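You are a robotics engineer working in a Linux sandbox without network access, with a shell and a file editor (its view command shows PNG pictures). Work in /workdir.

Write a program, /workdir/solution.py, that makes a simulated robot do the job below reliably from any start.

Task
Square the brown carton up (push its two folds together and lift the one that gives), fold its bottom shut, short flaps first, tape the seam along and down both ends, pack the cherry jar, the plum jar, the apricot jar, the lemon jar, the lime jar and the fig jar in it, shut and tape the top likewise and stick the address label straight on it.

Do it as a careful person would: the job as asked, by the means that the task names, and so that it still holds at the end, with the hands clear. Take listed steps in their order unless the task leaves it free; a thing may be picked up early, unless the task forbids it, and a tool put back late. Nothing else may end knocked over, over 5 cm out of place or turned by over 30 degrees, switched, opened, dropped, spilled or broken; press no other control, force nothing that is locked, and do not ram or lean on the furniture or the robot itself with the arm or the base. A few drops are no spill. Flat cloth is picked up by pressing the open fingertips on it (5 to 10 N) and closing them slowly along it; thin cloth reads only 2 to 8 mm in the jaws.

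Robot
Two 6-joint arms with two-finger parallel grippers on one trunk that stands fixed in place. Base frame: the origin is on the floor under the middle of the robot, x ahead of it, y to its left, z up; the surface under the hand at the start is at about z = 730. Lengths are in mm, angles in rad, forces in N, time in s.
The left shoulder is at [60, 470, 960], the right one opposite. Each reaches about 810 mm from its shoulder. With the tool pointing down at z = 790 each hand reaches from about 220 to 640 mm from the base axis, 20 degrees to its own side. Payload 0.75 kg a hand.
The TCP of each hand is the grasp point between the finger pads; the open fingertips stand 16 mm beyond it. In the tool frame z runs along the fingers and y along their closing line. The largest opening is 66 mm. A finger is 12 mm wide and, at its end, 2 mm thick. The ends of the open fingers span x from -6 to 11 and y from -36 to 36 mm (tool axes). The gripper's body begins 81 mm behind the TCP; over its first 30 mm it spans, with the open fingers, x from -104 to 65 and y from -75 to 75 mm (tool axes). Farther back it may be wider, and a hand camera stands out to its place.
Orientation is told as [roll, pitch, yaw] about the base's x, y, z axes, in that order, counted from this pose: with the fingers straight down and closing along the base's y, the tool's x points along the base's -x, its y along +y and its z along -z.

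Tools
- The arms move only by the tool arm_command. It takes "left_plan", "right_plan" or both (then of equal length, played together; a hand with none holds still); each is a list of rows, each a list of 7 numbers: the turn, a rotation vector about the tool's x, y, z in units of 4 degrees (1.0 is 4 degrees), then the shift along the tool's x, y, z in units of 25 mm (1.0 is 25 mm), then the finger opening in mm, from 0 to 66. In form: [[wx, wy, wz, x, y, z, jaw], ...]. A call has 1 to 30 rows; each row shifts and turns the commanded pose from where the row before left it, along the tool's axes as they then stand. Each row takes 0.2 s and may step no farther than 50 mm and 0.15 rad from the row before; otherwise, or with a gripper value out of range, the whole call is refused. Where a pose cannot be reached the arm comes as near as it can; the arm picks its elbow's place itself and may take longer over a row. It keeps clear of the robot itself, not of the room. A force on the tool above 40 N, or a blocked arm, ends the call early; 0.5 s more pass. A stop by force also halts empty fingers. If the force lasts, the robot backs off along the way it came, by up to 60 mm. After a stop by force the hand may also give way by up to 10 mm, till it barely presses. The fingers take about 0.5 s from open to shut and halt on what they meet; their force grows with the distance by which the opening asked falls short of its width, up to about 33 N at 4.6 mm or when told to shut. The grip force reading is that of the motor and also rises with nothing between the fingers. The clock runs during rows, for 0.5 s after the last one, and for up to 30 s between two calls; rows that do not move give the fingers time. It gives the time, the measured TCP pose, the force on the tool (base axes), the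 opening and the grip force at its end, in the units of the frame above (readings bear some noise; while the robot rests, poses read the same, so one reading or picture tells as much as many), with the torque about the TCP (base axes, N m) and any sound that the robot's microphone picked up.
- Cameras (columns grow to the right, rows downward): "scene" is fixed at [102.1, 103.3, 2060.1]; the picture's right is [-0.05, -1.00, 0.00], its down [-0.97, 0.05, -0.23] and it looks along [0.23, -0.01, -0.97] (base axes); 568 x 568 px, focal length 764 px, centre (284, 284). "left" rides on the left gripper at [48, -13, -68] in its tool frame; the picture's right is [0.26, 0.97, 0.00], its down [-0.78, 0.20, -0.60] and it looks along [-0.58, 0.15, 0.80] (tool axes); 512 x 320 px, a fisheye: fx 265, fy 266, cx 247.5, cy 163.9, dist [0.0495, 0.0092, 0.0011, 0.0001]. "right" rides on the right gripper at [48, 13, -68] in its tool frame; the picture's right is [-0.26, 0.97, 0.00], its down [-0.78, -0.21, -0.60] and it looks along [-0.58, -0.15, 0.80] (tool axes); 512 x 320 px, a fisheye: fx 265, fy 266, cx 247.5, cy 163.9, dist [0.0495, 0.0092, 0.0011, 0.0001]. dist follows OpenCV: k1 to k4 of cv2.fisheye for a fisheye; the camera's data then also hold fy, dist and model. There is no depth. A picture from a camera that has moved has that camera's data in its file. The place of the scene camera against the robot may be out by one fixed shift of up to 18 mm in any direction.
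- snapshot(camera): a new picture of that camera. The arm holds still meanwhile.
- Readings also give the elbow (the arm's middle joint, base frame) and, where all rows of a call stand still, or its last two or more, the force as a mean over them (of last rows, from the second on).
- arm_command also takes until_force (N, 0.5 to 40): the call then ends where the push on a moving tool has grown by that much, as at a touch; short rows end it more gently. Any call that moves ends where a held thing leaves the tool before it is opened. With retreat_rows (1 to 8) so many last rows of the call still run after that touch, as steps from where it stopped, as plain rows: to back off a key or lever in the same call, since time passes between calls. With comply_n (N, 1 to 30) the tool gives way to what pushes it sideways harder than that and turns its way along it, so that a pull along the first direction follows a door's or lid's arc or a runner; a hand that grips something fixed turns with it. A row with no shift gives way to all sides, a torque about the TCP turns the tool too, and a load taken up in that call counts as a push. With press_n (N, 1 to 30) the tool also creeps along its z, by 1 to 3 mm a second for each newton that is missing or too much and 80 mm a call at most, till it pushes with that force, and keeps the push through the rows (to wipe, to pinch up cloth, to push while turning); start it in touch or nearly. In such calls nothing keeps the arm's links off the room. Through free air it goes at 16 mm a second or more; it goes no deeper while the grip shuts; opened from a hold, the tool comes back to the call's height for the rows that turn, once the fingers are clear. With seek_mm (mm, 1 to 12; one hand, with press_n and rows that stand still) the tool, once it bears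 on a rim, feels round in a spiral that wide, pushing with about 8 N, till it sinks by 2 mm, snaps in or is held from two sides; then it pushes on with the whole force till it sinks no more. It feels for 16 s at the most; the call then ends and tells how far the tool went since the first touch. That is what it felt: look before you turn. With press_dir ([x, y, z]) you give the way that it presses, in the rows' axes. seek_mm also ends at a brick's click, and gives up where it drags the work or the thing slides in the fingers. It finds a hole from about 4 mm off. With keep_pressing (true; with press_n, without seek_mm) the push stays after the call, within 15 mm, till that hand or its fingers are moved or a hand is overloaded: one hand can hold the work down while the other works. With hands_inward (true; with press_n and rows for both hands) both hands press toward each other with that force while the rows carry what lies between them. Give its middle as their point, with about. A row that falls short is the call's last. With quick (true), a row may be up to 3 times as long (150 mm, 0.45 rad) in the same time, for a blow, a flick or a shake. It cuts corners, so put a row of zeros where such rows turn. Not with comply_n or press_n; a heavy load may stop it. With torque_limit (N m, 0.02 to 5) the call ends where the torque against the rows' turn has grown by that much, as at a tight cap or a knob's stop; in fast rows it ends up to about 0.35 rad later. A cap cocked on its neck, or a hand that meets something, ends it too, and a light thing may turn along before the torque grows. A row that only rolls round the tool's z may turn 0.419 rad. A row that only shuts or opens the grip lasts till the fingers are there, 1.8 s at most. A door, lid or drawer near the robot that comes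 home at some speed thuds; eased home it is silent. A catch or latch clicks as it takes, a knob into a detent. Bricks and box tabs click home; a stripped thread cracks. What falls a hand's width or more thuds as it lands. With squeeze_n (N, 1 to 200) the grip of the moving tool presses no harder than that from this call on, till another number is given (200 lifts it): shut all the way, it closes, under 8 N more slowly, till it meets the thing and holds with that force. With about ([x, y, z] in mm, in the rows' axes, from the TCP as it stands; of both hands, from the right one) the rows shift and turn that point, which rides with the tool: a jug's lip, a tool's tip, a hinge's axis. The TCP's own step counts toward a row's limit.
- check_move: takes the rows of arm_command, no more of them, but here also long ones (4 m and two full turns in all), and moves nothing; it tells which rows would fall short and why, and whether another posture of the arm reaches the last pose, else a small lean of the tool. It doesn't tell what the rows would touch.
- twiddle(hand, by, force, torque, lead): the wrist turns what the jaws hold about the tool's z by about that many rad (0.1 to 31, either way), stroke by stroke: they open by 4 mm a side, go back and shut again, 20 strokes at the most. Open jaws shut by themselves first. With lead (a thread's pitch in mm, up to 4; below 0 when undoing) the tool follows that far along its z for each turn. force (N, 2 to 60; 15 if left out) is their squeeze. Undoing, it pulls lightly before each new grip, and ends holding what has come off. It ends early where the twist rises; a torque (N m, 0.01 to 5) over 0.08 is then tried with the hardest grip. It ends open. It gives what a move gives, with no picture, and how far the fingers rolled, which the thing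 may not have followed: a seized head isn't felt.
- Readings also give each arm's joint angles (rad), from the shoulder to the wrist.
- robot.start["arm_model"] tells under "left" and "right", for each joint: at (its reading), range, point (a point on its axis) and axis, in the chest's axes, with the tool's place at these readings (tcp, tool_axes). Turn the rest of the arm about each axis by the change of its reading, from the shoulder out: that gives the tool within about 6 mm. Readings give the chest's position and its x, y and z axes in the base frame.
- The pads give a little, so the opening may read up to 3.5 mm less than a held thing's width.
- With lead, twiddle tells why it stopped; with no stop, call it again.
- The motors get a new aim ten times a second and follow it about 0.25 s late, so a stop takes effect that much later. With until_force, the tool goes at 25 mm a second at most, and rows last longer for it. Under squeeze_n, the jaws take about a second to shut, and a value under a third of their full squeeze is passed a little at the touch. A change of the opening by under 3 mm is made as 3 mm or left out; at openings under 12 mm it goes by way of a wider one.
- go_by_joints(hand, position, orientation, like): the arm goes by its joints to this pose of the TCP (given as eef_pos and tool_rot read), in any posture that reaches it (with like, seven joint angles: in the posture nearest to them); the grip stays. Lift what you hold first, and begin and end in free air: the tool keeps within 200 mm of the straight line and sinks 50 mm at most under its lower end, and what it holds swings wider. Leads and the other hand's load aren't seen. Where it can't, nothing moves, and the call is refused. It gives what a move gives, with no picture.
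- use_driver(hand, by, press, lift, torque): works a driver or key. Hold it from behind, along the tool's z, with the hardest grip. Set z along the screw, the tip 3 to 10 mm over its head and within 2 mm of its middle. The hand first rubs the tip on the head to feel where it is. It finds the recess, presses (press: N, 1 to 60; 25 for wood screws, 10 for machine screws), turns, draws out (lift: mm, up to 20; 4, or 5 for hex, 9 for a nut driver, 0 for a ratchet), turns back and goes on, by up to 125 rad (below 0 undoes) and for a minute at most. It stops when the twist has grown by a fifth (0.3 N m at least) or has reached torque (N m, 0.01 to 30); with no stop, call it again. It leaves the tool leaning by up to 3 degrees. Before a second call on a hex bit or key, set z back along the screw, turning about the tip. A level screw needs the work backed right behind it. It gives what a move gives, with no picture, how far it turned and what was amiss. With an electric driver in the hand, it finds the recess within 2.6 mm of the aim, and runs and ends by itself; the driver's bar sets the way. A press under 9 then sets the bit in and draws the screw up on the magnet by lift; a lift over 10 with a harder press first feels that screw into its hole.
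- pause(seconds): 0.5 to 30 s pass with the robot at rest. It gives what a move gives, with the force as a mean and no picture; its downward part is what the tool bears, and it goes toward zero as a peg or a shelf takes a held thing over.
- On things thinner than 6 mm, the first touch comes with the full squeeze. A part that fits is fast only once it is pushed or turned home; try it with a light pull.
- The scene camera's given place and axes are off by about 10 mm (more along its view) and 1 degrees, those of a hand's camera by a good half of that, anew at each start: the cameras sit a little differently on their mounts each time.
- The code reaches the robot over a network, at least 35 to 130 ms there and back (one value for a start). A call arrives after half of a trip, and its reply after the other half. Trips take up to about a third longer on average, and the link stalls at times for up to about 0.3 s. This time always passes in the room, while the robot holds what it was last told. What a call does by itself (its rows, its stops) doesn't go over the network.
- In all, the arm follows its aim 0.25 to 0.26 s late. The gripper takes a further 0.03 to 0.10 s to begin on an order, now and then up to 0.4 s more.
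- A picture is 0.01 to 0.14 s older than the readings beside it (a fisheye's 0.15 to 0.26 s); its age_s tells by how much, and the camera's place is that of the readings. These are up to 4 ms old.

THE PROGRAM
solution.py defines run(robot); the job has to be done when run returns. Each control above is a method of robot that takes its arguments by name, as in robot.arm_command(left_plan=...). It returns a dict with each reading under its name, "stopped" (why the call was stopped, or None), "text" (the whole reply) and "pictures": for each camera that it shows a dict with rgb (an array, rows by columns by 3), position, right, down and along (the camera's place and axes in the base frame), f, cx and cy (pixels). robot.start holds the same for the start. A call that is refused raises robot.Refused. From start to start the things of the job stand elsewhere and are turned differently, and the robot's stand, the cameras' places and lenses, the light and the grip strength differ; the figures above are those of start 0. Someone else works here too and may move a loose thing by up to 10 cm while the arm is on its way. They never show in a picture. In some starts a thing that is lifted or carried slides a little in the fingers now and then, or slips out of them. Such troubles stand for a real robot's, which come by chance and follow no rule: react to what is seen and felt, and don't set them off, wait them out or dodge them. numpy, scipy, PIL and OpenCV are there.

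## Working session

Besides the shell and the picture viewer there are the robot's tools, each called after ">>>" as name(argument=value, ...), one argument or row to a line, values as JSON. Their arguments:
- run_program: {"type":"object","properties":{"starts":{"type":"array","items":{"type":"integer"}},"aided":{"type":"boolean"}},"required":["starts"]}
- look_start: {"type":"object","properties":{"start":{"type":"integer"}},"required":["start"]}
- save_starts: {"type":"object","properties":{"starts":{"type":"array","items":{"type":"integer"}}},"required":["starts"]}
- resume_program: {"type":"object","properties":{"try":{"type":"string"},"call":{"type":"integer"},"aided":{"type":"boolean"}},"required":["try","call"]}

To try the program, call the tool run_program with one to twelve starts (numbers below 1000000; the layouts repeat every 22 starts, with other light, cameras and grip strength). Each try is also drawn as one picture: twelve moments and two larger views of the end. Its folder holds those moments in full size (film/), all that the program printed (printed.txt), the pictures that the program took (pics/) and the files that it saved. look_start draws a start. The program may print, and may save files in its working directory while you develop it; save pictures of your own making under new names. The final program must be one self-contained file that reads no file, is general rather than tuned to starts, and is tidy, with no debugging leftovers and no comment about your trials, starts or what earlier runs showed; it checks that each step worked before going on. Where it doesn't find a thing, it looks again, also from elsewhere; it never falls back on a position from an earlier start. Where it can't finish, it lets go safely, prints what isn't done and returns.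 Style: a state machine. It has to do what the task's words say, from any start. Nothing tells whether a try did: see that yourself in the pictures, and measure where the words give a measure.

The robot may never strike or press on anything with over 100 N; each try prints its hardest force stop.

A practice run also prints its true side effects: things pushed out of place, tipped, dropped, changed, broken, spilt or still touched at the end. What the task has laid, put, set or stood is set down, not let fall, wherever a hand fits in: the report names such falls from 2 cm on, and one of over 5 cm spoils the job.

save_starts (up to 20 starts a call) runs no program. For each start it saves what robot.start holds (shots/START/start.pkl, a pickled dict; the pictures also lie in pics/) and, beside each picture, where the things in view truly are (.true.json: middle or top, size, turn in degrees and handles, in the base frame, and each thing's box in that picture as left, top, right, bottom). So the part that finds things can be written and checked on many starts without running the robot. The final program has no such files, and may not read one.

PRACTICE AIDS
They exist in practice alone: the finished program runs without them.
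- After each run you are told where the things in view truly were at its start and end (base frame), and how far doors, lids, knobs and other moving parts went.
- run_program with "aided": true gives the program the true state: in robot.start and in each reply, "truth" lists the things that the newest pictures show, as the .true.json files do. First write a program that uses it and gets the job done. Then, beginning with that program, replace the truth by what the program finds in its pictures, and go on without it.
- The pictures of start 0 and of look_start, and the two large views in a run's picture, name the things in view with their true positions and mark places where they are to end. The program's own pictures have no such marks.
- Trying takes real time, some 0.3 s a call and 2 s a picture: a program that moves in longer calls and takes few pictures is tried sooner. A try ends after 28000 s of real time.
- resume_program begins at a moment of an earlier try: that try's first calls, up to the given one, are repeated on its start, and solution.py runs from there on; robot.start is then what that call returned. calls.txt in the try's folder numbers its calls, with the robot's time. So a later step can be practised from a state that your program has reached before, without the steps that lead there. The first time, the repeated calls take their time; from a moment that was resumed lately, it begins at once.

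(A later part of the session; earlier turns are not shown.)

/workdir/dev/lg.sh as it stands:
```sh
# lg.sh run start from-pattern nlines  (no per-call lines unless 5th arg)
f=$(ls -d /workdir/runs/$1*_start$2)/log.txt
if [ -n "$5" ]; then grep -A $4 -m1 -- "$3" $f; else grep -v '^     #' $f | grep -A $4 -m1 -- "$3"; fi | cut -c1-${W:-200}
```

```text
truly, at the start (base frame, mm): cherry jar middle [553.0, 51.0, 753.0], turned -111.0 degrees; brown carton inside top [330.0, 270.0, 808.0], turned -90.0 degrees; plum jar middle [336.0, -229.0, 753.0], turned -7.0 degrees; apricot jar middle [469.0, -48.0, 753.0], turned -19.0 degrees; lemon jar middle [284.0, -156.0, 753.0], turned -153.0 degrees; lime jar middle [496.0, -193.0, 753.0], turned -39.0 degrees; fig jar middle [556.0, 153.0, 753.0], turned 94.0 degrees; address label middle [610.0, -110.0, 805.0], turned -90.0 degrees; brown carton back wall middle [380.0, 120.0, 741.0], turned to 178.0 degrees (shut 90.0, open 0.0); brown carton back bottom flap middle [286.0, 120.0, 741.0], turned to 0.0 degrees (shut 90.0, open 0.0); brown carton left wall middle [380.0, 300.0, 738.0], turned to 2.0 degrees (shut 90.0, open 0.0); brown carton right wall middle [380.0, 90.0, 734.0], turned to 2.0 degrees (shut 90.0, open 0.0); growing cup middle [385.0, -335.0, 752.0], turned -90.0 degrees; brown carton front bottom flap middle [286.0, 270.0, 732.0], turned to 0.0 degrees (shut 90.0, open 0.0); brown carton back top flap middle [474.0, 120.0, 741.0], turned to 0.0 degrees (shut 90.0, open 0.0); brown carton left bottom flap middle [290.0, 300.0, 738.0], turned to 0.0 degrees (shut 90.0, open 0.0)
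truly, at the end (base frame, mm): brown carton middle [316.0, 93.0, 787.0], turned 40.0 degrees; address label middle [392.0, 8.0, 845.0], turned -50.0 degrees; growing cup middle [295.0, -335.0, 752.0], turned -90.0 degrees; chives name plate middle [280.0, -435.0, 754.0], turned -90.0 degrees; growing cup middle [385.0, -335.0, 752.0], turned -90.0 degrees; thyme name plate middle [280.0, -510.0, 754.0], turned -90.0 degrees; brown carton front top flap middle [340.0, 64.0, 843.0], turned to 90.1 degrees (shut 90.0, open 0.0); growing cup middle [475.0, -335.0, 752.0], turned -90.0 degrees; label rack middle [280.0, -510.0, 738.0], turned -90.0 degrees; brown carton right top flap middle [418.0, 79.0, 839.0], turned to 90.0 degrees (shut 90.0, open 0.0); red tape gun middle [426.0, 495.0, 759.0], turned 10.0 degrees; brown carton left top flap middle [313.0, -10.0, 839.0], turned to 90.0 degrees (shut 90.0, open 0.0); basil name plate middle [280.0, -585.0, 754.0], turned -90.0 degrees; planter trough middle [396.0, -540.0, 761.0], turned -90.0 degrees; brown carton left wall middle [284.0, -35.0, 787.0], turned to 89.8 degrees (shut 90.0, open 0.0); brown carton right wall middle [447.0, 104.0, 787.0], turned to 89.8 degrees (shut 90.0, open 0.0)
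truly, parts that move: brown carton back wall turns from 90 (shut) to 0 (open) degrees: 178 at the start, 45 to 178 on the way, 90.2 at the end; brown carton back bottom flap turns from 90 (shut) to 0 (open) degrees: 0 at the start, -10.2 to 90.4 on the way, 90 at the end; brown carton left wall turns from 90 (shut) to 0 (open) degrees: 2 at the start, 2 to 135 on the way, 89.8 at the end; brown carton right wall turns from 90 (shut) to 0 (open) degrees: 2 at the start, 2 to 135 on the way, 89.8 at the end; brown carton front bottom flap turns from 90 (shut) to 0 (open) degrees: 0 at the start, -1.8 to 90.4 on the way, 90 at the end; brown carton back top flap turns from 90 (shut) to 0 (open) degrees: 0 at the start, -82.7 to 90.3 on the way, 90.3 at the end; brown carton left bottom flap turns from 90 (shut) to 0 (open) degrees: 0 at the start, 0 to 138.6 on the way, 89.7 at the end; brown carton left top flap turns from 90 (shut) to 0 (open) degrees: 0 at the start, -88.3 to 136.3 on the way, 90 at the end
pack: the cherry jar is not to be seen
lay: a move was cut short: stopped in row 6 (right hand): the held thing left the tool; the commanded pose is now the measured one
pack: the lemon jar is not to be seen
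The carton is packed, taped and labelled.
```

```bash
cd /workdir; echo == 135; grep -v '^     #' runs/104_start135/log.txt | grep -E '^[a-z_]+ @|look|TROUBLE|refit' | tail -32 | cut -c1-150; echo == 132;  grep -v '^     #' runs/104_start132/log.txt | grep -E '^[a-z_]+ @|look|TROUBLE|refit|pinched' | tail -24 | cut -c1-170
```

```text
== 135
fold_short @350
  [548] look 359-365 [0.96] S[354,121,48,-4,79,-2,79,-2] err[1.8,1.2,0.0,-1.6,-0.9,-0.4,-0.0,-0.4]
fold_long @365
  [599] look 381-388 [0.97] S[334,45,36,0,85,-1,85,30] err[1.0,0.5,0.2,-0.8,-0.4,0.8,0.0,0.0]
fold_last @388
  [628] look 397-403 [0.96] S[336,41,36,0,85,31,85,30] err[1.8,-1.6,-0.4,-0.3,0.2,-0.4,0.0,0.0]
press_long @403
  [652] look 411-417 [0.96] S[338,39,37,0,85,51,85,48] err[0.3,-0.4,0.8,-0.3,-2.1,0.6,0.0,0.0]
fetch_gun @417
aim_gun @443
hold_shut @449
  [715] refit 0.97 [ 2.  9.  0. -1.] L e[-2,0,9] 1d F[1,-4,-5] g22 R e[3,0,-4] 0d F[3,4,26] g30 S[337,42,37,0,90,90,90,88] t[0.0,0.0,916.92] roller[-1
tape @457
return_gun @506
check_tape @513
  [821] look 513-520 [0.96] S[339,45,37,-1,85,90,85,90] err[2.9,2.6,0.1,-1.3,-5.0,-0.2,-5.0,0.0]
flip @520
TROUBLE flip the left hand has no way to work at [247. 139. 933.] [2269, 908, 846]
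recover @521
  [830] look 524-530 [0.96] S[339,43,37,-1,56,90,85,90] err[2.1,-0.2,-0.1,-0.8,-34.1,-0.2,0.0,0.0]
flip @530
TROUBLE flip the left hand has no way to work at [248. 138. 933.] [2269, 908, 846]
recover @531
  [840] look 534-540 [0.96] S[339,43,38,-1,56,90,85,90] err[2.1,-0.2,0.4,-1.3,-34.1,-0.2,0.0,0.0]
flip @540
TROUBLE flip the left hand has no way to work at [247. 137. 933.] [2269, 908, 846]
recover @541
  [849] look 544-550 [0.96] S[338,44,38,-1,56,90,85,90] err[1.1,0.8,0.4,-1.3,-34.1,-0.2,0.0,0.0]
flip @550
TROUBLE flip the left hand has no way to work at [246. 138. 933.] [2269, 908, 846]
recover @551
  [858] look 554-560 [0.96] S[338,44,38,-2,56,90,85,90] err[1.1,0.8,0.7,-2.0,-34.1,-0.2,0.0,0.0]
== 132
  [1370] look 899-905 [0.99] S[351,3,44,0,-44,-41,-46,-64] err[-0.0,-1.1,0.3,0.3,-1.9,-0.4,-1.1,0.0]
pack @905
  [1402] look 922-928 [0.98] S[348,-5,48,0,-44,-41,-46,-64] err[-0.6,-0.1,-0.0,0.3,-1.9,-0.6,-1.1,0.0]
fold_short @928
  [1434] look 937-943 [0.98] S[349,-5,48,0,77,-41,80,-64] err[0.4,-0.3,0.1,0.1,0.0,-0.6,0.8,-2.7]
raise_long @943
  [1443] pinched 2.9 L e[1,-3,0] 1d F[-3,4,0] g3 S[349,-6,47,0,74,-38,79,-64] t[0.0,-0.0,843.3]
  [1458] look 952-958 [0.98] S[364,38,36,0,72,-8,80,-64] err[-0.5,-1.7,0.5,-0.2,-2.0,-1.6,0.0,0.0]
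fold_over @958
  [1517] look 983-992 [0.98] S[368,33,37,0,87,48,87,-62] err[-0.1,-1.1,0.3,0.3,0.4,-0.4,0.0,-0.9]
press_long @992
  [1544] look 1001-1007 [0.88] S[339,76,37,4,87,-60,87,2] err[31.6,-39.8,-2.5,4.3,0.4,-108.1,0.1,64.2]
raise_long @1007
TROUBLE raise_long the left hand has no way to work at [229. 212. 902.] [1990, 1943, 908, 846]
recover @1008
  [1554] look 1011-1017 [0.85] S[339,77,36,4,87,-116,87,2] err[31.6,-39.8,-3.0,4.3,0.4,-164.0,0.1,0.0]
raise_long @1017
TROUBLE raise_long the left hand has no way to work at [228. 217. 795.] [1990, 1943, 908, 846]
recover @1018
  [1564] look 1021-1027 [0.84] S[339,77,36,4,87,-116,87,2] err[31.6,-39.8,-3.5,4.3,0.4,-163.9,0.1,0.0]
raise_long @1027
TROUBLE raise_long the left hand has no way to work at [229. 218. 795.] [1990, 1943, 908, 846]
recover @1028
  [1573] look 1031-1037 [0.85] S[339,77,36,4,87,-116,87,2] err[31.6,-39.8,-3.5,4.3,0.4,-163.9,0.1,0.0]
```

```bash
cd /workdir && echo == 131; grep -v '^     #' runs/104_start131/log.txt | grep -B6 -A3 'TROUBLE' | head -60 | cut -c1-190; echo == 133; W=190 sh dev/lg.sh 104 133 'fetch_label @' 8; cat src/e_label.py | sed -n 14,50p
```

```text
== 131
  [964] at jar R e[2,2,6] 1d F[-8,-6,2] g66 S[339,11,45,0,-44,-43,-45,-42] t[-0.0,-0.01,843.99]
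  [967] lifted R e[0,0,-1] 0d F[0,1,-6] g46 S[339,11,45,0,-42,-43,-45,-42] t[0.01,-0.01,843.84]
  [989] jar down R e[-2,0,4] 1d F[0,2,10] g46 S[339,12,45,0,-42,-43,-45,-42] t[0.0,-0.01,843.8]
  [999] look 624-630 [0.98] S[342,10,45,0,-44,-43,-45,-43] err[-0.2,-1.5,0.8,-0.3,-1.8,-0.8,-1.1,0.0]
pack @630
  note: ['stopped in row 6 (right hand): the force on the tool passed its limit at 40 N (the readings are from after the stop); the commanded pose is now the me']
TROUBLE pack a move was cut short: stopped in row 6 (right hand): the force on the tool passed its limit at 40 N (the readings are from after the stop); the comman [2342, 1749, 1700, 1705, 3
  [1009] at R e[-1,0,1] 0d F[4,7,2] g66 S[343,11,44,0,-44,-43,-45,-42] t[0.0,-0.01,843.89]
recover @637
  [1024] look 641-649 [0.98] S[342,10,45,0,-44,-43,-46,-43] err[-0.2,-1.5,0.8,-0.0,-1.8,-0.8,-1.8,0.0]
pack @649
  [1035] at jar R e[8,2,19] 2d F[-6,-6,19] g66 S[336,27,41,0,-44,-43,-46,-42] t[-0.0,-0.01,843.92]
  [1038] lifted R e[0,0,-4] 0d F[1,1,-5] g44 S[335,26,41,0,-44,-43,-46,-42] t[-0.01,-0.01,843.83]
  note: ['stopped in row 4 (right hand): the force on the tool passed its limit at 40 N (the readings are from after the stop); the commanded pose is now the me']
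TROUBLE pack a move was cut short: stopped in row 4 (right hand): the force on the tool passed its limit at 40 N (the readings are from after the stop); the comman [2342, 1750, 1718, 398, 41
  [1047] at R e[0,0,0] 0d F[9,10,4] g44 S[336,27,41,0,-44,-43,-46,-42] t[-0.0,-0.01,843.94]
recover @667
return_jar @671
  note: ['stopped in row 4 (right hand): the force on the tool passed its limit at 40 N (the readings are from after the stop); the commanded pose is now the me']
TROUBLE return_jar a move was cut short: stopped in row 4 (right hand): the force on the tool passed its limit at 40 N (the readings are from after the stop); the comman [1731, 1718, 398, 41
  [1060] at R e[0,0,0] 0d F[0,6,2] g44 S[335,26,41,0,-44,-43,-46,-42] t[0.0,-0.01,843.92]
recover @678
return_jar @682
--
  [1557] label 2 err[-0.3,1.7,0.0][0.0,0.0,1.0]
  [1571] pinched 0.0 L e[2,0,5] 1d F[-8,7,7] g0 S[361,43,36,0,90,90,90,90] t[-0.0,0.0,842.9]
  [1572] peeling L e[0,1,-9] 1d F[8,-3,-6] g0 S[361,43,36,0,90,90,90,90] t[-0.0,0.0,842.9]
  [1575] peeled L e[1,0,-7] 1d F[0,0,-3] g0 S[361,43,36,0,90,90,90,90] t[-0.0,0.0,842.9]
lay_label @1011
  note: ['stopped in row 10 (left hand): the force on the tool passed its limit at 40 N (the readings are from after the stop); the commanded pose is now the me']
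TROUBLE lay_label a move was cut short: stopped in row 10 (left hand): the force on the tool passed its limit at 40 N (the readings are from after the stop); the comman [2422, 398, 411, 436]
  [1593] at L e[0,0,1] 0d F[-3,2,5] g0 S[358,31,39,0,90,90,90,90] t[-0.0,0.0,843.12]
recover @1019
smooth_label @1023
--
  [1615] pressed L e[-4,-1,1] 1d F[-5,7,11] g40 S[359,30,38,0,90,90,90,90] t[-0.0,0.0,843.12]
  [1617] pressed L e[-1,-2,1] 1d F[-3,4,10] g40 S[359,30,38,0,90,90,90,90] t[-0.0,0.0,843.12]
  [1620] pressed L e[-3,0,1] 1d F[-4,5,9] g40 S[359,30,38,0,90,90,90,90] t[-0.0,0.0,843.12]
  [1622] pressed L e[-1,-1,1] 1d F[-5,9,10] g40 S[359,30,38,0,90,90,90,90] t[-0.0,0.0,843.12]
check_label @1040
  [1631] label [None,None,None] true [80,12,0] 79 {'name': 'address label','centre': [415.0,82.0,845.0],'size': [76.0,114.0,0.0],'yaw': 27.0,'tilt': 0,'foot_top_z': [844.0,845.0]}
TROUBLE check_label the label does not lie straight on the carton [2444]
  [1631] at S[359,30,38,0,90,90,90,90] t[0.0,0.0,842.91]
recover @1049
smooth_label @1052
--
  [1649] pressed L e[-1,-1,1] 0d F[0,3,13] g40 S[359,30,38,0,90,90,90,90] t[0.0,0.0,842.91]
  [1651] pressed L e[-1,0,1] 0d F[-5,6,11] g40 S[359,30,38,0,90,90,90,90] t[0.0,0.0,842.91]
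  [1654] pressed L e[-1,-1,0] 0d F[5,-2,18] g40 S[359,30,38,0,90,90,90,90] t[0.0,0.0,842.91]
  [1656] pressed L e[1,0,1] 0d F[3,-2,15] g40 S[359,30,38,0,90,90,90,90] t[0.0,0.0,842.91]
check_label @1069
  [1664] label [None,None,None] true [80,12,0] 79 {'name': 'address label','centre': [415.0,82.0,845.0],'size': [76.0,114.0,0.0],'yaw': 27.0,'tilt': 0,'foot_top_z': [844.0,845.0]}
TROUBLE check_label the label does not lie straight on the carton [2444]
  [1664] at S[359,30,38,0,90,90,90,90] t[0.0,0.0,842.91]
recover @1076
smooth_label @1079
--
  [1682] pressed L e[-3,1,1] 0d F[-3,3,12] g40 S[359,30,38,0,90,90,90,90] t[0.0,0.0,842.91]
  [1684] pressed L e[-3,2,1] 0d F[-1,1,10] g40 S[359,30,38,0,90,90,90,90] t[0.0,0.0,842.91]
  [1687] pressed L e[-5,3,1] 1d F[-4,6,10] g40 S[359,29,38,0,90,90,90,90] t[0.0,0.0,842.93]
== 133
fetch_label @1019
  [1591] label 2 err[1.2,0.3,0.0][0.0,0.0,0.3]
  note: ['stopped in row 2 (right hand): the force on the tool passed its limit at 40 N (the readings are from after the stop); the commanded pose is now the me']
TROUBLE fetch_label a move was cut short: stopped in row 2 (right hand): the force on the tool passed its limit at 40 N (the readings are from after the stop); the comman [2390, 1927, 448, 4
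  [1607] at R e[-1,0,0] 0d F[-1,0,3] g0 S[360,38,37,0,90,90,90,90] t[-0.0,0.0,843.12]
recover @1036
  [1626] look 1040-1050 [0.98] S[359,39,38,0,87,90,87,90] err[-0.3,0.6,0.3,0.2,-3.0,-0.2,-3.0,-0.3]
fetch_label @1050
  [1631] label 2 err[2.4,-0.4,2.0][0.0,0.0,0.2]
LABEL_TILT, LABEL_PINCH = 22, vec(-40, 0, 0)


def label_holds(side):
    """Poses, in the label's frame, in which a hand pinches the free end from its own side."""
    return [tip(LABEL_PINCH, turn(Y, LABEL_TILT) @ turn(Z, -SIDE[side] * swing) @ aim(X, up * Z)) for swing in (30, 15, 45, 60, 75, 0) for up in (1, -1)]


def peel_path(label, hold):
    before = backed(hold, 35)
    return [label @ T for T in (shifted(before, 70 * Z), before, hold, shifted(hold, vec(-8, 0, 25)), shifted(hold, vec(0, 0, 110)))]


def lay_path(place, hold):
    """The far end of the label meets the carton first; the hand comes down about that end, and draws out."""
    arc = [about(LABEL_HALF[0] * X, Y, a) @ about(LABEL_PINCH, Y, -a) @ hold for a in (40, 22, 12, 4)]
    return [place @ T for T in (*arc, shifted(arc[-1], vec(-45, 0, 10)))]


def touch_paths(side, place):
    """The ways in which a hand presses on the label, spot by spot from its far end on, and keeps out of the other hand's way."""
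    paths = []
    for toward, lean in {'left': ((180, 25), (205, 25), (225, 25), (230, 38)), 'right': ((73, 42), (88, 42), (73, 30))}[side]:
        touches = [place @ tip([along, 0, 1], aim(leaning(level(toward), lean), level(toward + 90))) for along in (48, 28, 8, -10, -30, -48)]
        paths += either_roll([shifted(touches[0], 55 * Z), *touches, shifted(touches[3], 60 * Z)])
    return paths


def spot_label(picture):
    """The label's pose on its feeder, or None: a pale oblong with a dark frame round three of its sides."""
    step, reach = 3.0, 29
    colours, shown, points = plan_view(picture, (360, -400), (840, 320), LABEL_LEVEL, step)
    light = np.where(shown, np.clip(colours.min(2), 0.4, 1.3), 0.8).astype(np.float32)
    grid = np.stack(np.meshgrid(*[np.arange(-reach, reach + 1) * step] * 2, [0], indexing='ij'), -1)[:, :, 0]
    best = 0.5, None
    for yaw in range(-48, 49, 4):
        a, b, _ = np.moveaxis(grid @ turn(Z, yaw), -1, 0)
```

```bash
cd /workdir; wc -l src/*.py; cat src/f_job.py
```

```text
   487 src/a_core.py
   189 src/b_jars.py
    79 src/c_fit.py
   189 src/c_travel.py
   164 src/d_carton.py
    74 src/d_fallen.py
   104 src/e_gun.py
    81 src/e_label.py
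  1081 src/f_job.py
  2448 total


# ---------------------------------------------------------------- the job

SURVEY = {'left': [(0.3, 0.7, 0.8, 0.1, 1.8, -1.3), (0.6, 0.9, 0.6, 1.0, 1.6, 0.7), (0.8, 0.1, 2.1, 1.5, 0.5, 0.0),
                   (1.1, 0.3, 1.7, -0.2, 0.6, -0.9), (1.4, 0.8, 0.8, -0.6, 1.6, 0.2)],
          'right': [(1.5, 0.8, 0.9, -1.1, 1.7, -1.4), (1.3, 0.5, 1.4, -0.6, 1.8, 0.1), (1.0, -0.1, 2.3, -1.0, 0.5, -0.7),
                    (0.6, 0.0, 2.0, 1.1, 0.5, 0.0), (0.4, 0.5, 1.2, 0.2, 1.6, -1.2)]}
FLAT_PLACE = pose([392, 135, TABLE + 2.6], turn(Z, -12))  # the middle of the flat carton where both arms can square it
OPENED_PLACE = pose([384, 156, TABLE], turn(Z, -12))
FOLD_PLACE = (350, 115, 48)  # x, y and yaw at which both arms can fold the flaps of the standing carton
TAPE_PLACE, DRAG = (337, 45, 37), (7, 6, 3)  # dragged by a flap, the carton stays that much behind the hand
FLIP_PLACE = (385, 90, 12)
PACK_PLACE = (344, 2, 44)
SHUT_PLACE = (365, 42, 38)
OPEN_CARTON = Standing(*PACK_PLACE, 0, -44, -44, -44, -44, rim=UPRIGHT, slack=8)
SWEEP = [vec(x, y, LID_LEVEL) for x, y in ((460, 590), (520, 300), (520, 0), (500, -250), (300, -200), (300, 300))]
TRIES = {'make_room': 16, 'slide': 8, 'square': 8, 'crease': 5, 'draw_near': 8, 'spread': 6, 'pack': 24, 'recover': 12,
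         'return_jar': 6, 'pick_up': 8, 'fetch_gun': 6, 'return_gun': 6}


def near_place(p, *places, room=52):
    """Whether a jar at p stands too near to the standing carton at one of the places."""
    offsets = [np.abs((p - (x, y, 0)) @ turn(Z, yaw))[:2] for x, y, yaw in places]
    return any(np.linalg.norm(np.maximum(offset - (LONG / 2, SHORT / 2), 0)) < room for offset in offsets)


def in_the_way(p, flat):
    """Whether a jar at p stands where the carton or the hands will have to be, with the flat carton's middle at flat."""
    for t in (0, 0.3, 0.6, 1):
        a, b, _ = apply(inv(blend(flat, FLAT_PLACE, t)), p)
        if abs(a) < 160 and abs(b) < 209 or t == 1 and abs(a) < 50 and abs(b) < 285:
            return True
    return near_place(p, FOLD_PLACE, TAPE_PLACE, FLIP_PLACE, PACK_PLACE)


JAR_IN_HAND = vec(2, 0, 4)
# Places in the carton: along, across and the floor's height; then the hand's heading and lean that keep it off the walls.
SLOTS = [(0, 29, 3, 232, -6), (0, -29, 3, 52, -6), (64, 33, 7, 224, -14), (64, -33, 7, 136, -14), (-64, 33, 7, -44, -14), (-64, -33, 7, 44, -14)]


def jar_hold(lid, yaw, lean):
    """The pose in which a hand holds a jar by its top, leaning toward the heading yaw."""
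    R = aim(leaning(level(yaw), lean), level(yaw + 90))
    return pose(lid - 9 * Z - R @ JAR_IN_HAND, R)


def ways_down(holds, blocks):
    """The clear ways down to these poses of the hand."""
    paths = [[shifted(backed(T, 40), 55 * Z), shifted(backed(T, 40), 25 * Z), backed(T, 30), T] for T in holds]
    return [path for path in paths if is_clear(path, blocks)]


def jar_paths(lid, lean, blocks):
    """The clear ways down to a jar's place with the hand leaning so."""
    return ways_down([jar_hold(lid, yaw, lean) for yaw in range(0, 360, 15)], blocks)


# Holds in the frame of a lying jar: those in which it can be stood up, and those, across it or by its ends, in which it can only be moved.
RIGHTING = [jar_hold(0 * Z, 180 * (lean < 0), lean) for lean in (52, -42, 62, -32)]
MOVING = [jar_hold(0 * Z, 180 * (lean < 0), lean) for lean in (90, -90, 105, -105, 75, -75, 120, -120, 135, -135)]
MOVING += [pose(-JAR_HEIGHT / 2 * Z, aim(level(lean), end * Z)) @ pose(-JAR_IN_HAND) for lean in (0, 15, -15, 30, -30, 45, -45) for end in (1, -1)]


def slot_paths(carton, side, slot):
    """The ways down to a place in the carton; the hand may come leaning, for more reach."""
    u, v, floor, yaw, lean = slot
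    lid = apply(carton.T, [u, v, 0]) * (1, 1, 0) + (LID_LEVEL + floor + 1) * Z
    T, axis = jar_hold(lid, carton.yaw + yaw, lean), cross(lid - shoulder(side), Z)
    return [[shifted(about(lid, axis, tilt) @ T, 175 * Z), shifted(about(lid, axis, tilt / 3) @ T, 115 * Z), shifted(T, 60 * Z), T]
            for tilt in (0, 12, 24)]


# The stages of squaring: the carton's opening, how far each hand is inside its fold, the hands' leans,
# how far each is up the slanting wall, and how far the left one is off the table.
SQUARING = [(32, 3, 3, (32, 30), 0, 148, 5), (55, 3, 3, (42, 38), 0, 146, 8), (70, 1, 3, (52, 45), 12, 143, 8),
            (84, -2, -2, (62, 45), 42, 141), (100, 0, 0, (68, 45), 55, 140), (120, 0, 0, (70, 45), 60, 140)]


class Folds:
    """The hands at the two folds of the lying carton.

    On the table each leans such that the edge of its inner fingertip is as high as the middle of its fold.
    """

    def __init__(self, carton, gap):
        self.carton, self.gap, self.raised = carton, gap, dict.fromkeys(SIDE, 0)
        self.edges = {'left': vec(0, -2, 16), 'right': vec(0, gap / 2 + 2, 16)}

    def hands(self, opening, left_in, right_in, leans=(30, 28), left_up=0, right_up=150, lift=0, tilt=0):
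        frame = blend(self.carton.T, OPENED_PLACE, np.clip((opening - max(self.carton.opening, 30)) / 45, 0, 1))
        wall = vec(0, -cos(opening), sin(opening))
        left = (105 - left_in) * Y + left_up * wall + (2 + lift) * Z
        right = apply(about(left, X, -tilt), (right_in - 105) * Y + right_up * wall + (self.gap + 4) * sin(28) * Z)
        return {side: frame @ pose(point + self.raised[side] * Z, turn(X, -SIDE[side] * lean) @ DOWN) @ pose(-self.edges[side])
                for side, point, lean in zip(SIDE, (left, right), leans)}

    def squeeze(self, left, right):
        return {'left': -left * self.carton.T[:3, 1], 'right': right * self.carton.T[:3, 1]}

    def span(self, rig):
        return np.linalg.norm(np.subtract(*[apply(rig[side].at, edge) for side, edge in self.edges.items()]))


class Job:
    """The state machine. Each state is a method that does one step, checks it, and gives the name of the next state."""

    def __init__(self, robot):
        self.rig, self.visits = Traveller(robot), Counter()
        self.scene = self.carton = self.label = self.clutter = None
        self.jars, self.packed = {}, {}  # the lids on the table, and those in the carton in its frame
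        self.seams, self.sealed, self.gun_dropped, self.laid = 0, False, False, False
        self.carried = self.missing = self.gun_home = self.gun_grip = self.label_hand = None

    def work(self):
        state = 'survey'
        while state != 'done':
            self.visits[state, self.seams] += 1
            self.tries = self.visits[state, self.seams] - 1
            if self.tries >= TRIES.get(state, 4):
                return self.give_up(state)
            try:
                state = self.step(state)
            except (Trouble, ValueError) as trouble:
                print(f'{state}: {trouble}')
                state = 'recover'
        print('The carton is packed, taped and labelled.')

    def step(self, state):
        return getattr(self, state)()

    def next_state(self):
        """What is to be done next, going by how the carton was last seen."""
        carton = self.carton
        if self.missing in self.jars:
            return 'pick_up'
        if isinstance(carton, Lying):
            return 'stand' if carton.opening > 64 else 'square' if carton.opening > 8 else 'make_room'
        short, long = carton.flaps[::2], carton.flaps[1::2]
        if self.sealed:
            return 'fetch_gun'
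        if self.seams == 2:
            return 'fetch_label'
        if self.seams == 1 and not carton.upright:
            return 'flip'
        if carton.upright and (self.jars or max(short) < 68) and not carton.stands_at(PACK_PLACE, 25, 10):
            return 'draw_near'
        if carton.upright and self.jars:
            return 'spread' if max(carton.flaps) > -26 else 'pack'
        if min(long) > 20 or carton.upright and long[0] > 25:
            return 'fetch_gun' if min(long) > 42 else 'press_long'
        if min(short) < 68:
            return 'crease' if min(short) < 11 and not carton.upright else 'fold_short'
        if carton.upright:
            return 'fold_over' if long[0] > -22 and carton.stands_at(SHUT_PLACE, 20, 7) else 'raise_long'
        return 'fold_long' if long[1] < 20 else 'fold_last'

    def recover(self):
        """Draw both hands back from what they touch, put back what they carry, and look."""
        rig = self.rig
        rig.call('pause', seconds=1.0)
        for side, arm in rig.arms.items():
            if len(rig.loads[side]) and arm.gap < 12:
                if self.carried:
                    self.jars[self.missing] = vec(*arm.at[:2, 3], LID_LEVEL)
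                self.gun_dropped |= self.gun_grip is not None
                rig.loads[side], self.carried, self.gun_grip = (), None, None
            if apart(arm.sent, arm.told)[0] > 50:
                arm.restart()
            holding = len(rig.loads[side]) or self.label_hand and self.label_hand[0] == side
            arm.goal, arm.trim, arm.bearing = arm.q, np.zeros(6), np.zeros(3)
            with suppress(Stopped):
                rig.play({side: [arm.goal]}, None if holding else min(arm.gap + 14, 66), NO_PUSH, hold=1)
        for side, arm in rig.arms.items():
            if side == 'left' and self.gun_grip is not None:
                rig.back_off(side, 20 * Z + 15 * unit((apply(arm.at, self.gun_grip[:3, 3]) - self.carton.T[:3, 3]) * (1, 1, 0)))
            elif np.abs(arm.q - PARK).max() > 0.2:
                rig.back_off(side, 50 * Z if arm.at[2, 2] < -0.93 else -75 * arm.at[:3, 2])
        if self.carried or self.label_hand or self.gun_grip is not None:
            return 'return_jar' if self.carried else 'lay_label' if self.label_hand else 'return_gun'
        if self.sealed and not self.gun_dropped:
            return 'check_tape'
        if self.label is None or self.laid:
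            return 'smooth_label' if self.laid else 'survey'
        self.look(self.carton, *self.carton.hinges)
        return self.next_state()

    def give_up(self, state):
        rig = self.rig
        for side, arm in rig.arms.items():
            try:
                if len(rig.loads[side]):
                    rig.call('arm_command', until_force=12, **{side + '_plan': [[0, 0, 0, *(-0.5 * arm.told[2, :3]).tolist(), 0]] * 30})
                    arm.restart()
                    rig.grip(side, 66, hold=2)
                    rig.loads[side] = ()
                    rig.back_off(side, 30 * Z)
                rig.park(side)
            except Trouble as trouble:
                print(f'The {side} hand stays where it is: {trouble}')
        missing = ['tape the bottom'] * (self.seams < 1) + [f'pack the {name} jar' for name in JARS if name not in self.packed]
        print(f"Stopped at '{state}'. Not done: " + ', '.join(missing + ['tape the top'] * (self.seams < 2) + ['stick the label on']))

    # ------------------------------------------------------------ looking

    def survey(self):
        """Calibrate the arms and the cameras on the jars' lids, and find the things."""
        rig = self.rig
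        for side in SIDE:
            rig.go_by_joints(side, PARK)
        pictures = [rig.picture('scene')]
        for left, right in zip(SURVEY['left'], SURVEY['right']):
            rig.travel(66, left=vec(*left) + 0.07 * self.tries, right=vec(*right) + 0.07 * self.tries)
            pictures += [rig.picture(side) for side in SIDE]
        rig.park()
        self.jars = calibrate(rig, pictures)
        for arm in rig.arms.values():
            arm.goal = arm.q
        self.look(spot_carton(pictures, Lying(*FLAT_PLACE[:2, 3], 0, 2)))
        for name in JARS:
            if name not in self.jars:
                self.jars[name] = self.find_jar(name)
        self.find_label()
        self.clutter = Clutter(self.scene, [self.carton.block(), *self.obstacles(None)])
        return self.next_state()

    def glance(self):
        self.rig.park()
        self.scene = self.rig.picture('scene')
        return self.scene

    def expect(self, carton):
        self.carton = carton
        self.rig.blocks['carton'] = carton.block()

    def lids(self):
        return {**self.jars, **{name: apply(self.carton.T, p) for name, p in self.packed.items()}}

    def look(self, expected, *hinges):
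        """Find the carton with all three cameras: as expected but for some hinges, or else anywhere, or as it was before."""
        before = self.carton or expected
        self.expect(expected)
        pictures = [*self.rig.peek(middle_of(expected)), self.glance()]
        clutter = [lid + JAR_SHAPE for name, lid in self.lids().items() if name in self.jars or min(expected.flaps) < 0]
        fits = [fit_carton(pictures, expected, hinges, clutter)]
        if fits[0][1] < 0.8:
            fits += [fit_carton(pictures, spot_carton(pictures, guess), guess.hinges, clutter) for guess in (expected, before)]
        carton, agreement = max(fits, key=lambda fit: fit[1])
        self.note(f'agreement {[round(float(fit[1]), 2) for fit in fits]}')
        if agreement < 0.62:
            raise Trouble('the carton does not look as it should')
        self.expect(carton)
        return pictures

    def search(self, spot, thing, targets):
        """Spot a thing in the hands' pictures of one of the targets; None among them stands for the scene camera's picture."""
        for target in targets:
            for picture in [self.glance()] if target is None else self.rig.peek(target):
                found = spot(picture)
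                if found is not None:
                    self.rig.park()
                    return found
        raise Trouble(f'the {thing} is not to be seen')

    def find_label(self):
        self.label = self.search(spot_label, 'label', [None, *([] if self.label is None else [self.label[:3, 3]]), *SWEEP[::-1]])
        self.rig.blocks['feeder'] = feeder_blocks(self.label)[0]

    # ------------------------------------------------------------ handling jars

    def spot_jar(self, picture, name):
        """Where a picture shows a jar: at its old place or, if it has been moved, where no other one is known to be."""
        old, others = self.jars.get(name), [p for other, p in self.lids().items() if other != name]
        lid = old is not None and trace_lid(picture, old)
        if lid and lid_misfit(lid[1], name) < 1.5:
            return lid[0]
        strays = [(lid_misfit(colour, name), 0 if old is None else np.linalg.norm(p - old), p) for p, colour in find_lids(picture)
                  if all(np.linalg.norm(p - known) > 25 for known in others) and all(part.distance(p) > 10 for part in self.carton.parts[:1])]
        strays = [(misfit + distance / 300, p) for misfit, distance, p in strays if misfit < 1 and distance < 160]
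        return min(strays, key=lambda stray: stray[0], default=(0, None))[1]
< truncated lines 292-804 >
...           self.note(f'{stage[:2]} f{stage[3]:.0f} {dict(rig.heard)}')
        return rig.heard.copy()

    def poise(self, stages):
        """Bring the roller through free air to where it is to land."""
        self.roll(stages, 16)
        self.feel_gun()
        self.roll(stages[-1:], 16)
        self.rig.settle('left')

    def press_roller(self, stage, forces, sound):
        """At a stage on an end wall, press ever harder till the sound is heard. Gives the force at which it came, or None."""
        for force in forces:
            heard = self.roll([(*stage[:3], math.copysign(force, stage[3]), 0)], hold=2)
            if apart(self.rig['left'].at, self.rig['left'].aimed)[0] > 19:
                raise Trouble('the roller has come off the end wall')
            if heard[sound]:
                return force
        return None

    def tape_wall(self, stages):
        """Roll along an end wall, where the gun yields in the grip by an unknown measure. Gives at how many stages the tape took, and the force."""
        found = [self.press_roller(stages[0], (6, 9, 12, 15), 'rip')]
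        force = (found[0] or 12) + 3
        for stage in stages[1:]:
            found.append(self.press_roller(stage, range(force, min(force + (4 if all(found[:2]) and len(found) > 1 else 7), 22), 3), 'rip'))
            force = found[-1] or force
        return sum(map(bool, found)), force

    def tape(self):
        """Roll the tape up the near end, along the seam and down the far end, and cut it there."""
        rig, way = self.rig, ROLLER_WAY
        rig['left'].bearing = self.gun_grip[:3, 3]
        self.poise(way['to near end'])
        near, _ = self.tape_wall(way['near end'])
        self.poise(way['to top'])
        first = self.roll(way['first half'])
        rig.move(right=self.bar(50, 24, 18), mm=10, push=NO_PUSH)
        rig.move(right=[self.bar(50, -50, 18), self.bar(0, -50, 18)], mm=20)
        rig.move(right=self.bar(0, -50, 0), mm=6, push=-22 * Z, hold=1)
        second = self.roll(way['second half'])
        self.poise(way['to far end'])
        far, force = self.tape_wall(way['far end'])
        cut = any(self.press_roller(stage, (force, force + 3), 'snap') for stage in way['cut'])
        self.roll(way['away'], 16)
        rig['left'].bearing = np.zeros(3)
        rig.move(right=self.bar(0, -50, 70), mm=15, push=NO_PUSH)
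        rig.park('right')
        self.sealed = cut and min(near, first['rip'], second['rip'], far) >= 2 and not (first + second)['snap']
        self.note(f'heard {near} {dict(first)} {dict(second)} {far}')
        return 'return_gun'

    def return_gun(self):
        rig, (posture, path) = self.rig, self.gun_home
        rig.park('right')
        rig.travel(left=posture)
        rig.move(left=path[1], mm=15)
        rig.settle('left', within=2.5)
        with suppress(Stopped):
            rig.move(left=[path[2], shifted(path[3], 2 * Z)], mm=10, hold=1)
        self.note('down')
        if rig['left'].gap < 15:
            raise Trouble('the tape gun has slipped out of the hand')
        rig.grip('left', 56, hold=1)
        rig.loads['left'], self.gun_grip, self.gun_dropped = (), None, False
        rig.move(left=path[-2::-1], mm=25)
        return 'check_tape'

    def check_tape(self):
        self.look(self.carton.folded({1: 90, 3: 90}) if self.sealed else self.carton, 5, 7)
        if self.sealed and min(self.carton.flaps[1::2]) > 78:
            self.seams += 1
        else:
            print('The tape has not taken all along the seam.')
        self.sealed = False
        return self.next_state()

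    # ------------------------------------------------------------ turning the carton over and packing it

    def stroke(self, side, quarter, along, swing):
        """A hand's poses as it comes to a long wall, gives the carton a quarter turn toward itself and leaves it.

        The fingertips have a hold on the card only while they are nearly square to it.
        """
        s, start = SIDE[side], self.carton.values[:3]
        grip = vec(45, 0, -46) if quarter else vec(along, 0, 22)

        def hand(t, lift, half=78):
            a = 90 * (quarter + t)
            x, y, yaw = start + min(a / 90, 1) * (FLIP_PLACE - start)
            height = TABLE + 106 * sin(a) + (131 * cos(a) if a < 90 else -59 * cos(a))
            tube = pose([x, y, height + lift], turn(Z, yaw)) @ pose(-30 * sin(a) * X, turn(Y, -a))
            return tube @ pose(grip, turn(Y, 90 * (quarter + 1))) @ tip(half * s * Y, aim(leaning(-s * Y, 90 + swing * (1 - t) - 7 * t), s * X))

        return [hand(0, 50, 115), hand(0, 0, 98), hand(0, 0), hand(0, 20), *[hand(t, 25) for t in np.linspace(0.125, 1, 8)],
                hand(1, 0 if quarter else 2), hand(1, 2, 98), hand(1, 50, 115)]

    def strokes(self, quarter):
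        """Both hands' strokes, at the first place along the walls where they have room."""
        for along in (6, 25, 45, -15)[self.tries:]:
            paths = {side: self.rig.prefer(side, [self.stroke(side, quarter, along, swing) for swing in (0, 5, -5, 10, 15)], 0.07) for side in SIDE}
            if all(self.rig.can(side, paths[side], 0.045) for side in SIDE):
                break
        return paths

    def flip(self):
        """Press the long walls between both hands and turn the carton over, a quarter turn at a time."""
        rig = self.rig
        for quarter in (0, 1):
            left, right = rig.begin(48, **self.strokes(quarter))
            squeeze = {side: 14 * path[2][:3, 2] for side, path in zip(SIDE, (left, right))}
            rig.move(left=left[1], right=right[1], mm=20)
            rig.move(left=left[2], right=right[2], mm=6)
            rig.move(left=[left[2]] * 3, right=[right[2]] * 3, push=squeeze, hold=1)
            self.note('squeezed')
            rig.move(left=left[3:8], right=right[3:8], mm=10, deg=5)
            self.note('turning')
            rig.move(left=left[8:12], right=right[8:12], mm=10, deg=5)
            self.note('turned')
            with suppress(Stopped):
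                rig.move(left=left[12], right=right[12], mm=6, push={side: force / 3 for side, force in squeeze.items()}, hold=1)
            self.note('down')
            rig.move(left=left[13], right=right[13], mm=6, push=NO_PUSH)
            rig.move(left=left[14], right=right[14], mm=20)
            self.note('off')
        self.look(Standing(*FLIP_PLACE, 0, 0, 0, 0, 0, rim=UPRIGHT))
        return self.next_state()

    def drag(self, place):
        """Drag the open carton to a place by one of its flaps. Gives the next state, or None if no hand can."""
        for i, side in ((1, 'left'), (3, 'right'), (0, 'left'), (2, 'right'), (2, 'left'), (0, 'right')):
            if self.rig.can(side, self.flap_paths(i, place, ()), 0.08):
                return self.bend_flap(i, place, (), side)
        return None

    def draw_near(self):
        """Bring the carton to where both hands reach into it."""
        if self.clear_away(lambda p: near_place(p, *np.linspace(self.carton.values[:3], PACK_PLACE, 3))):
            return 'draw_near'
        places = (self.carton.values[:3] * (1 - share) + share * vec(*PACK_PLACE) for share in (1, 0.5))
        return next(filter(None, (self.drag(self.carton.moved(place)) for place in places)), 'recover')

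    def spread(self):
        """Bend two opposite top flaps outward, to make way for the hands."""
        rig, carton, paths = self.rig, self.carton, {}
        flaps = LONG_FLAPS if max(carton.flaps[1::2]) > -26 else SHORT_FLAPS
        for side, i in zip(SIDE, flaps):
            outward = carton.flap(i, 0)[:3, 1]
            R = aim(leaning(-outward, 20), cross(Z, outward))
            angles = *np.linspace(carton.flaps[i] + 25, -90, 9), -65, -45, -28
            path = [tip(apply(carton.flap(i, a), np.interp(a, (-50, 25), (50, 64)) * Z), R) for a in angles]
            paths[side] = [[shifted(path[0], 50 * Z), *path, shifted(path[-1], 50 * Z)]]
        left, right = rig.begin(60, **paths)
        for part, mm, hold in ((slice(1, 2), 20, 0), (slice(2, 6), 9, 0), (slice(6, 10), 9, 3), (slice(10, 13), 9, 0), (slice(13, 14), 25, 0)):
            rig.move(left=left[part], right=right[part], mm=mm, hold=hold)
            self.note('spread')
        self.look(carton.folded(dict.fromkeys(flaps, -44)), *[4 + i for i in flaps])
        return self.next_state()

    def way_to_pack(self, name, lid, carton, slots, least=0.15):
        """A hand and one of the places in the carton for a jar that stands there, or None."""
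        for lean in sorted({slot[-1] for slot in slots}, key=abs):
            paths = jar_paths(lid, lean, self.obstacles(name, carton))
            for side in (side for side in ('right', 'left') if self.rig.can(side, paths, least)):
                for slot in slots:
                    if slot[-1] == lean and self.rig.can(side, slot_paths(carton, side, slot), min(least, 0.08)):
                        return side, slot
        return None

    def pack(self):
        """Pack the next jar that can be had, if need be by way of a handier spot."""
        self.follow_jars()
        carton = self.carton
        free = [slot for slot in SLOTS if all(np.linalg.norm(p[:2] - slot[:2]) > 45 for p in self.packed.values())]
        for least, name in product((0.15, 0.05), sorted(self.jars, key=JARS.index)):
            way = self.way_to_pack(name, self.jars[name], carton, free, least)
            if way:
                side, slot = way
                if self.take_jar(name, side, slot[-1]):
                    self.set_jar(side, *self.rig.begin(**{side: slot_paths(carton, side, slot)}), jaw=55)
                    self.packed[name] = vec(*slot[:2], LID_LEVEL + slot[2] - carton.rim)
                    del self.jars[name]
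            if way or self.move_jar(name, lambda spot: self.way_to_pack(name, spot, carton, free, least)):
                self.look(carton)
                return self.next_state()
        return 'uncover'

    def drag_away(self, name, takeable):
        """Drag the open carton to where the named jar can be taken from among the blocks."""
        shifts = sorted(product((0, -20, 40), (0, 45, -40, 85, 125, 165), (0, -25, 25)), key=lambda shift: np.linalg.norm(np.multiply(shift, (1, 1, 3))))
        for place in np.add(PACK_PLACE, shifts[1:]) if self.seams == 1 else ():
            if not any(near_place(p, *np.linspace(self.carton.values[:3], place, 3)[1:], room=35) for p in self.jars.values()):
                state = takeable(self.obstacles(name, self.carton.moved(place, slack=10))) and self.drag(self.carton.moved(place))
                if state:
                    return state
        raise Trouble(f'the {name} jar is out of reach')

    def uncover(self):
        name, lid = next(iter(self.jars.items()))
        return self.drag_away(name, lambda blocks: self.holds(lid, blocks))

    # ------------------------------------------------------------ the label

    @property
    def label_place(self):
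        """Where the label belongs: lengthwise on the right-hand long flap."""
        return self.carton.T @ pose([0, -34, 1])

    def label_ways(self):
        """The ways to take the label and lay it on: how well the arm follows, the hand, and its hold."""
        blocks, ways = [self.carton.parts[0], feeder_blocks(self.label)[0], LEAFLET], []
        for side in SIDE:
            for hold in label_holds(side):
                paths = peel_path(self.label, hold), lay_path(self.label_place, hold)
                if is_clear(paths[0], blocks, HAND_BALLS[2:]):
                    ways.append((min(self.rig.best(side, path) for path in paths), side, hold))
        return ways

    def fetch_label(self):
        rig = self.rig
        self.find_label()
        closer = [label for label in (trace_label(picture, self.label) for picture in rig.peek(self.label[:3, 3], 260)) if label is not None]
        self.label = blend(closer[0], closer[-1], 0.5) if closer else self.label
        self.note(f'label {len(closer)}', self.label)
        _, side, hold = max(self.label_ways(), key=lambda way: way[0])
        rig.park(other(side))
        path, = rig.begin(24, **{side: [peel_path(self.label, hold)]})
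        rig.move(**{side: path[1]}, mm=20)
        rig.settle(side)
        rig.move(**{side: path[2]}, mm=8, hold=1)
        self.pinch(side, 0)
        self.label_hand = side, hold
        rig.move(**{side: path[3]}, mm=6)
        self.note('peeling')
        rig.move(**{side: path[4:]}, mm=8)
        self.note('peeled')
        return 'lay_label'

    def press_label(self, side, count):
        """Press on so many spots of the label, and stay on the last. The fingertips would drag the label if they slid. Gives the way off."""
        rig = self.rig
        path, = rig.begin(40, **{side: rig.prefer(side, touch_paths(side, self.label_place))})
        for touch in path[1:count + 1]:
            lift = max((touch - rig[side].aimed)[2, 3] + 12, 0)
            rig.move(**{side: [shifted(rig[side].aimed, lift * Z), shifted(touch, 12 * Z)]}, mm=15, push=NO_PUSH)
            rig.move(**{side: [touch] * 2}, mm=6, push=-8 * Z, hold=1)
            self.note('pressed')
        return {side: [shifted(path[count], 20 * Z), path[-1]]}

    def on_feeder(self, picture):
        label = spot_label(picture)
        return label is not None and apart(label, self.label)[0] < 110

    def lay_label(self):
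        """One hand lays the label down. The other presses it on, and holds it there while the first one lets go of its sticky end."""
        rig, (side, hold) = self.rig, self.label_hand
        rig.park(other(side))
        path, = rig.begin(**{side: [lay_path(self.label_place, hold)]})
        self.label_hand = None
        if self.on_feeder(rig.picture('scene')):
            raise Trouble('the label is still on its feeder')
        self.laid = True
        rig.move(**{side: path[1:-1]}, mm=8, hold=1)
        self.note('laid')
        way_off = self.press_label(other(side), 4)
        rig.grip(side, 14, hold=1)
        rig.move(**{side: path[-1]}, mm=8)
        self.note('out')
        rig.move(**{side: shifted(backed(path[-1], 30), 50 * Z)}, mm=30)
        rig.move(**way_off, mm=30, push=NO_PUSH)
        return 'smooth_label'

    def smooth_label(self):
        self.rig.park('right')
        self.rig.move(**self.press_label('left', 6), mm=30, push=NO_PUSH)
        return 'check_label'

    def check_label(self):
        place = self.label_place
        traced = [trace_label(picture, place) for picture in (*self.rig.peek(place[:3, 3], 300), self.glance())]
        self.note(f'label {[None if label is None else np.round(apart(label, place), 1).tolist() for label in traced]}')
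        if any(label is not None and apart(label, place)[1] < 8 for label in traced):
            return 'done'
        self.laid = not self.on_feeder(self.scene)
        raise Trouble('the label does not lie straight on the carton')


def run(robot):
    Job(robot).work()
```

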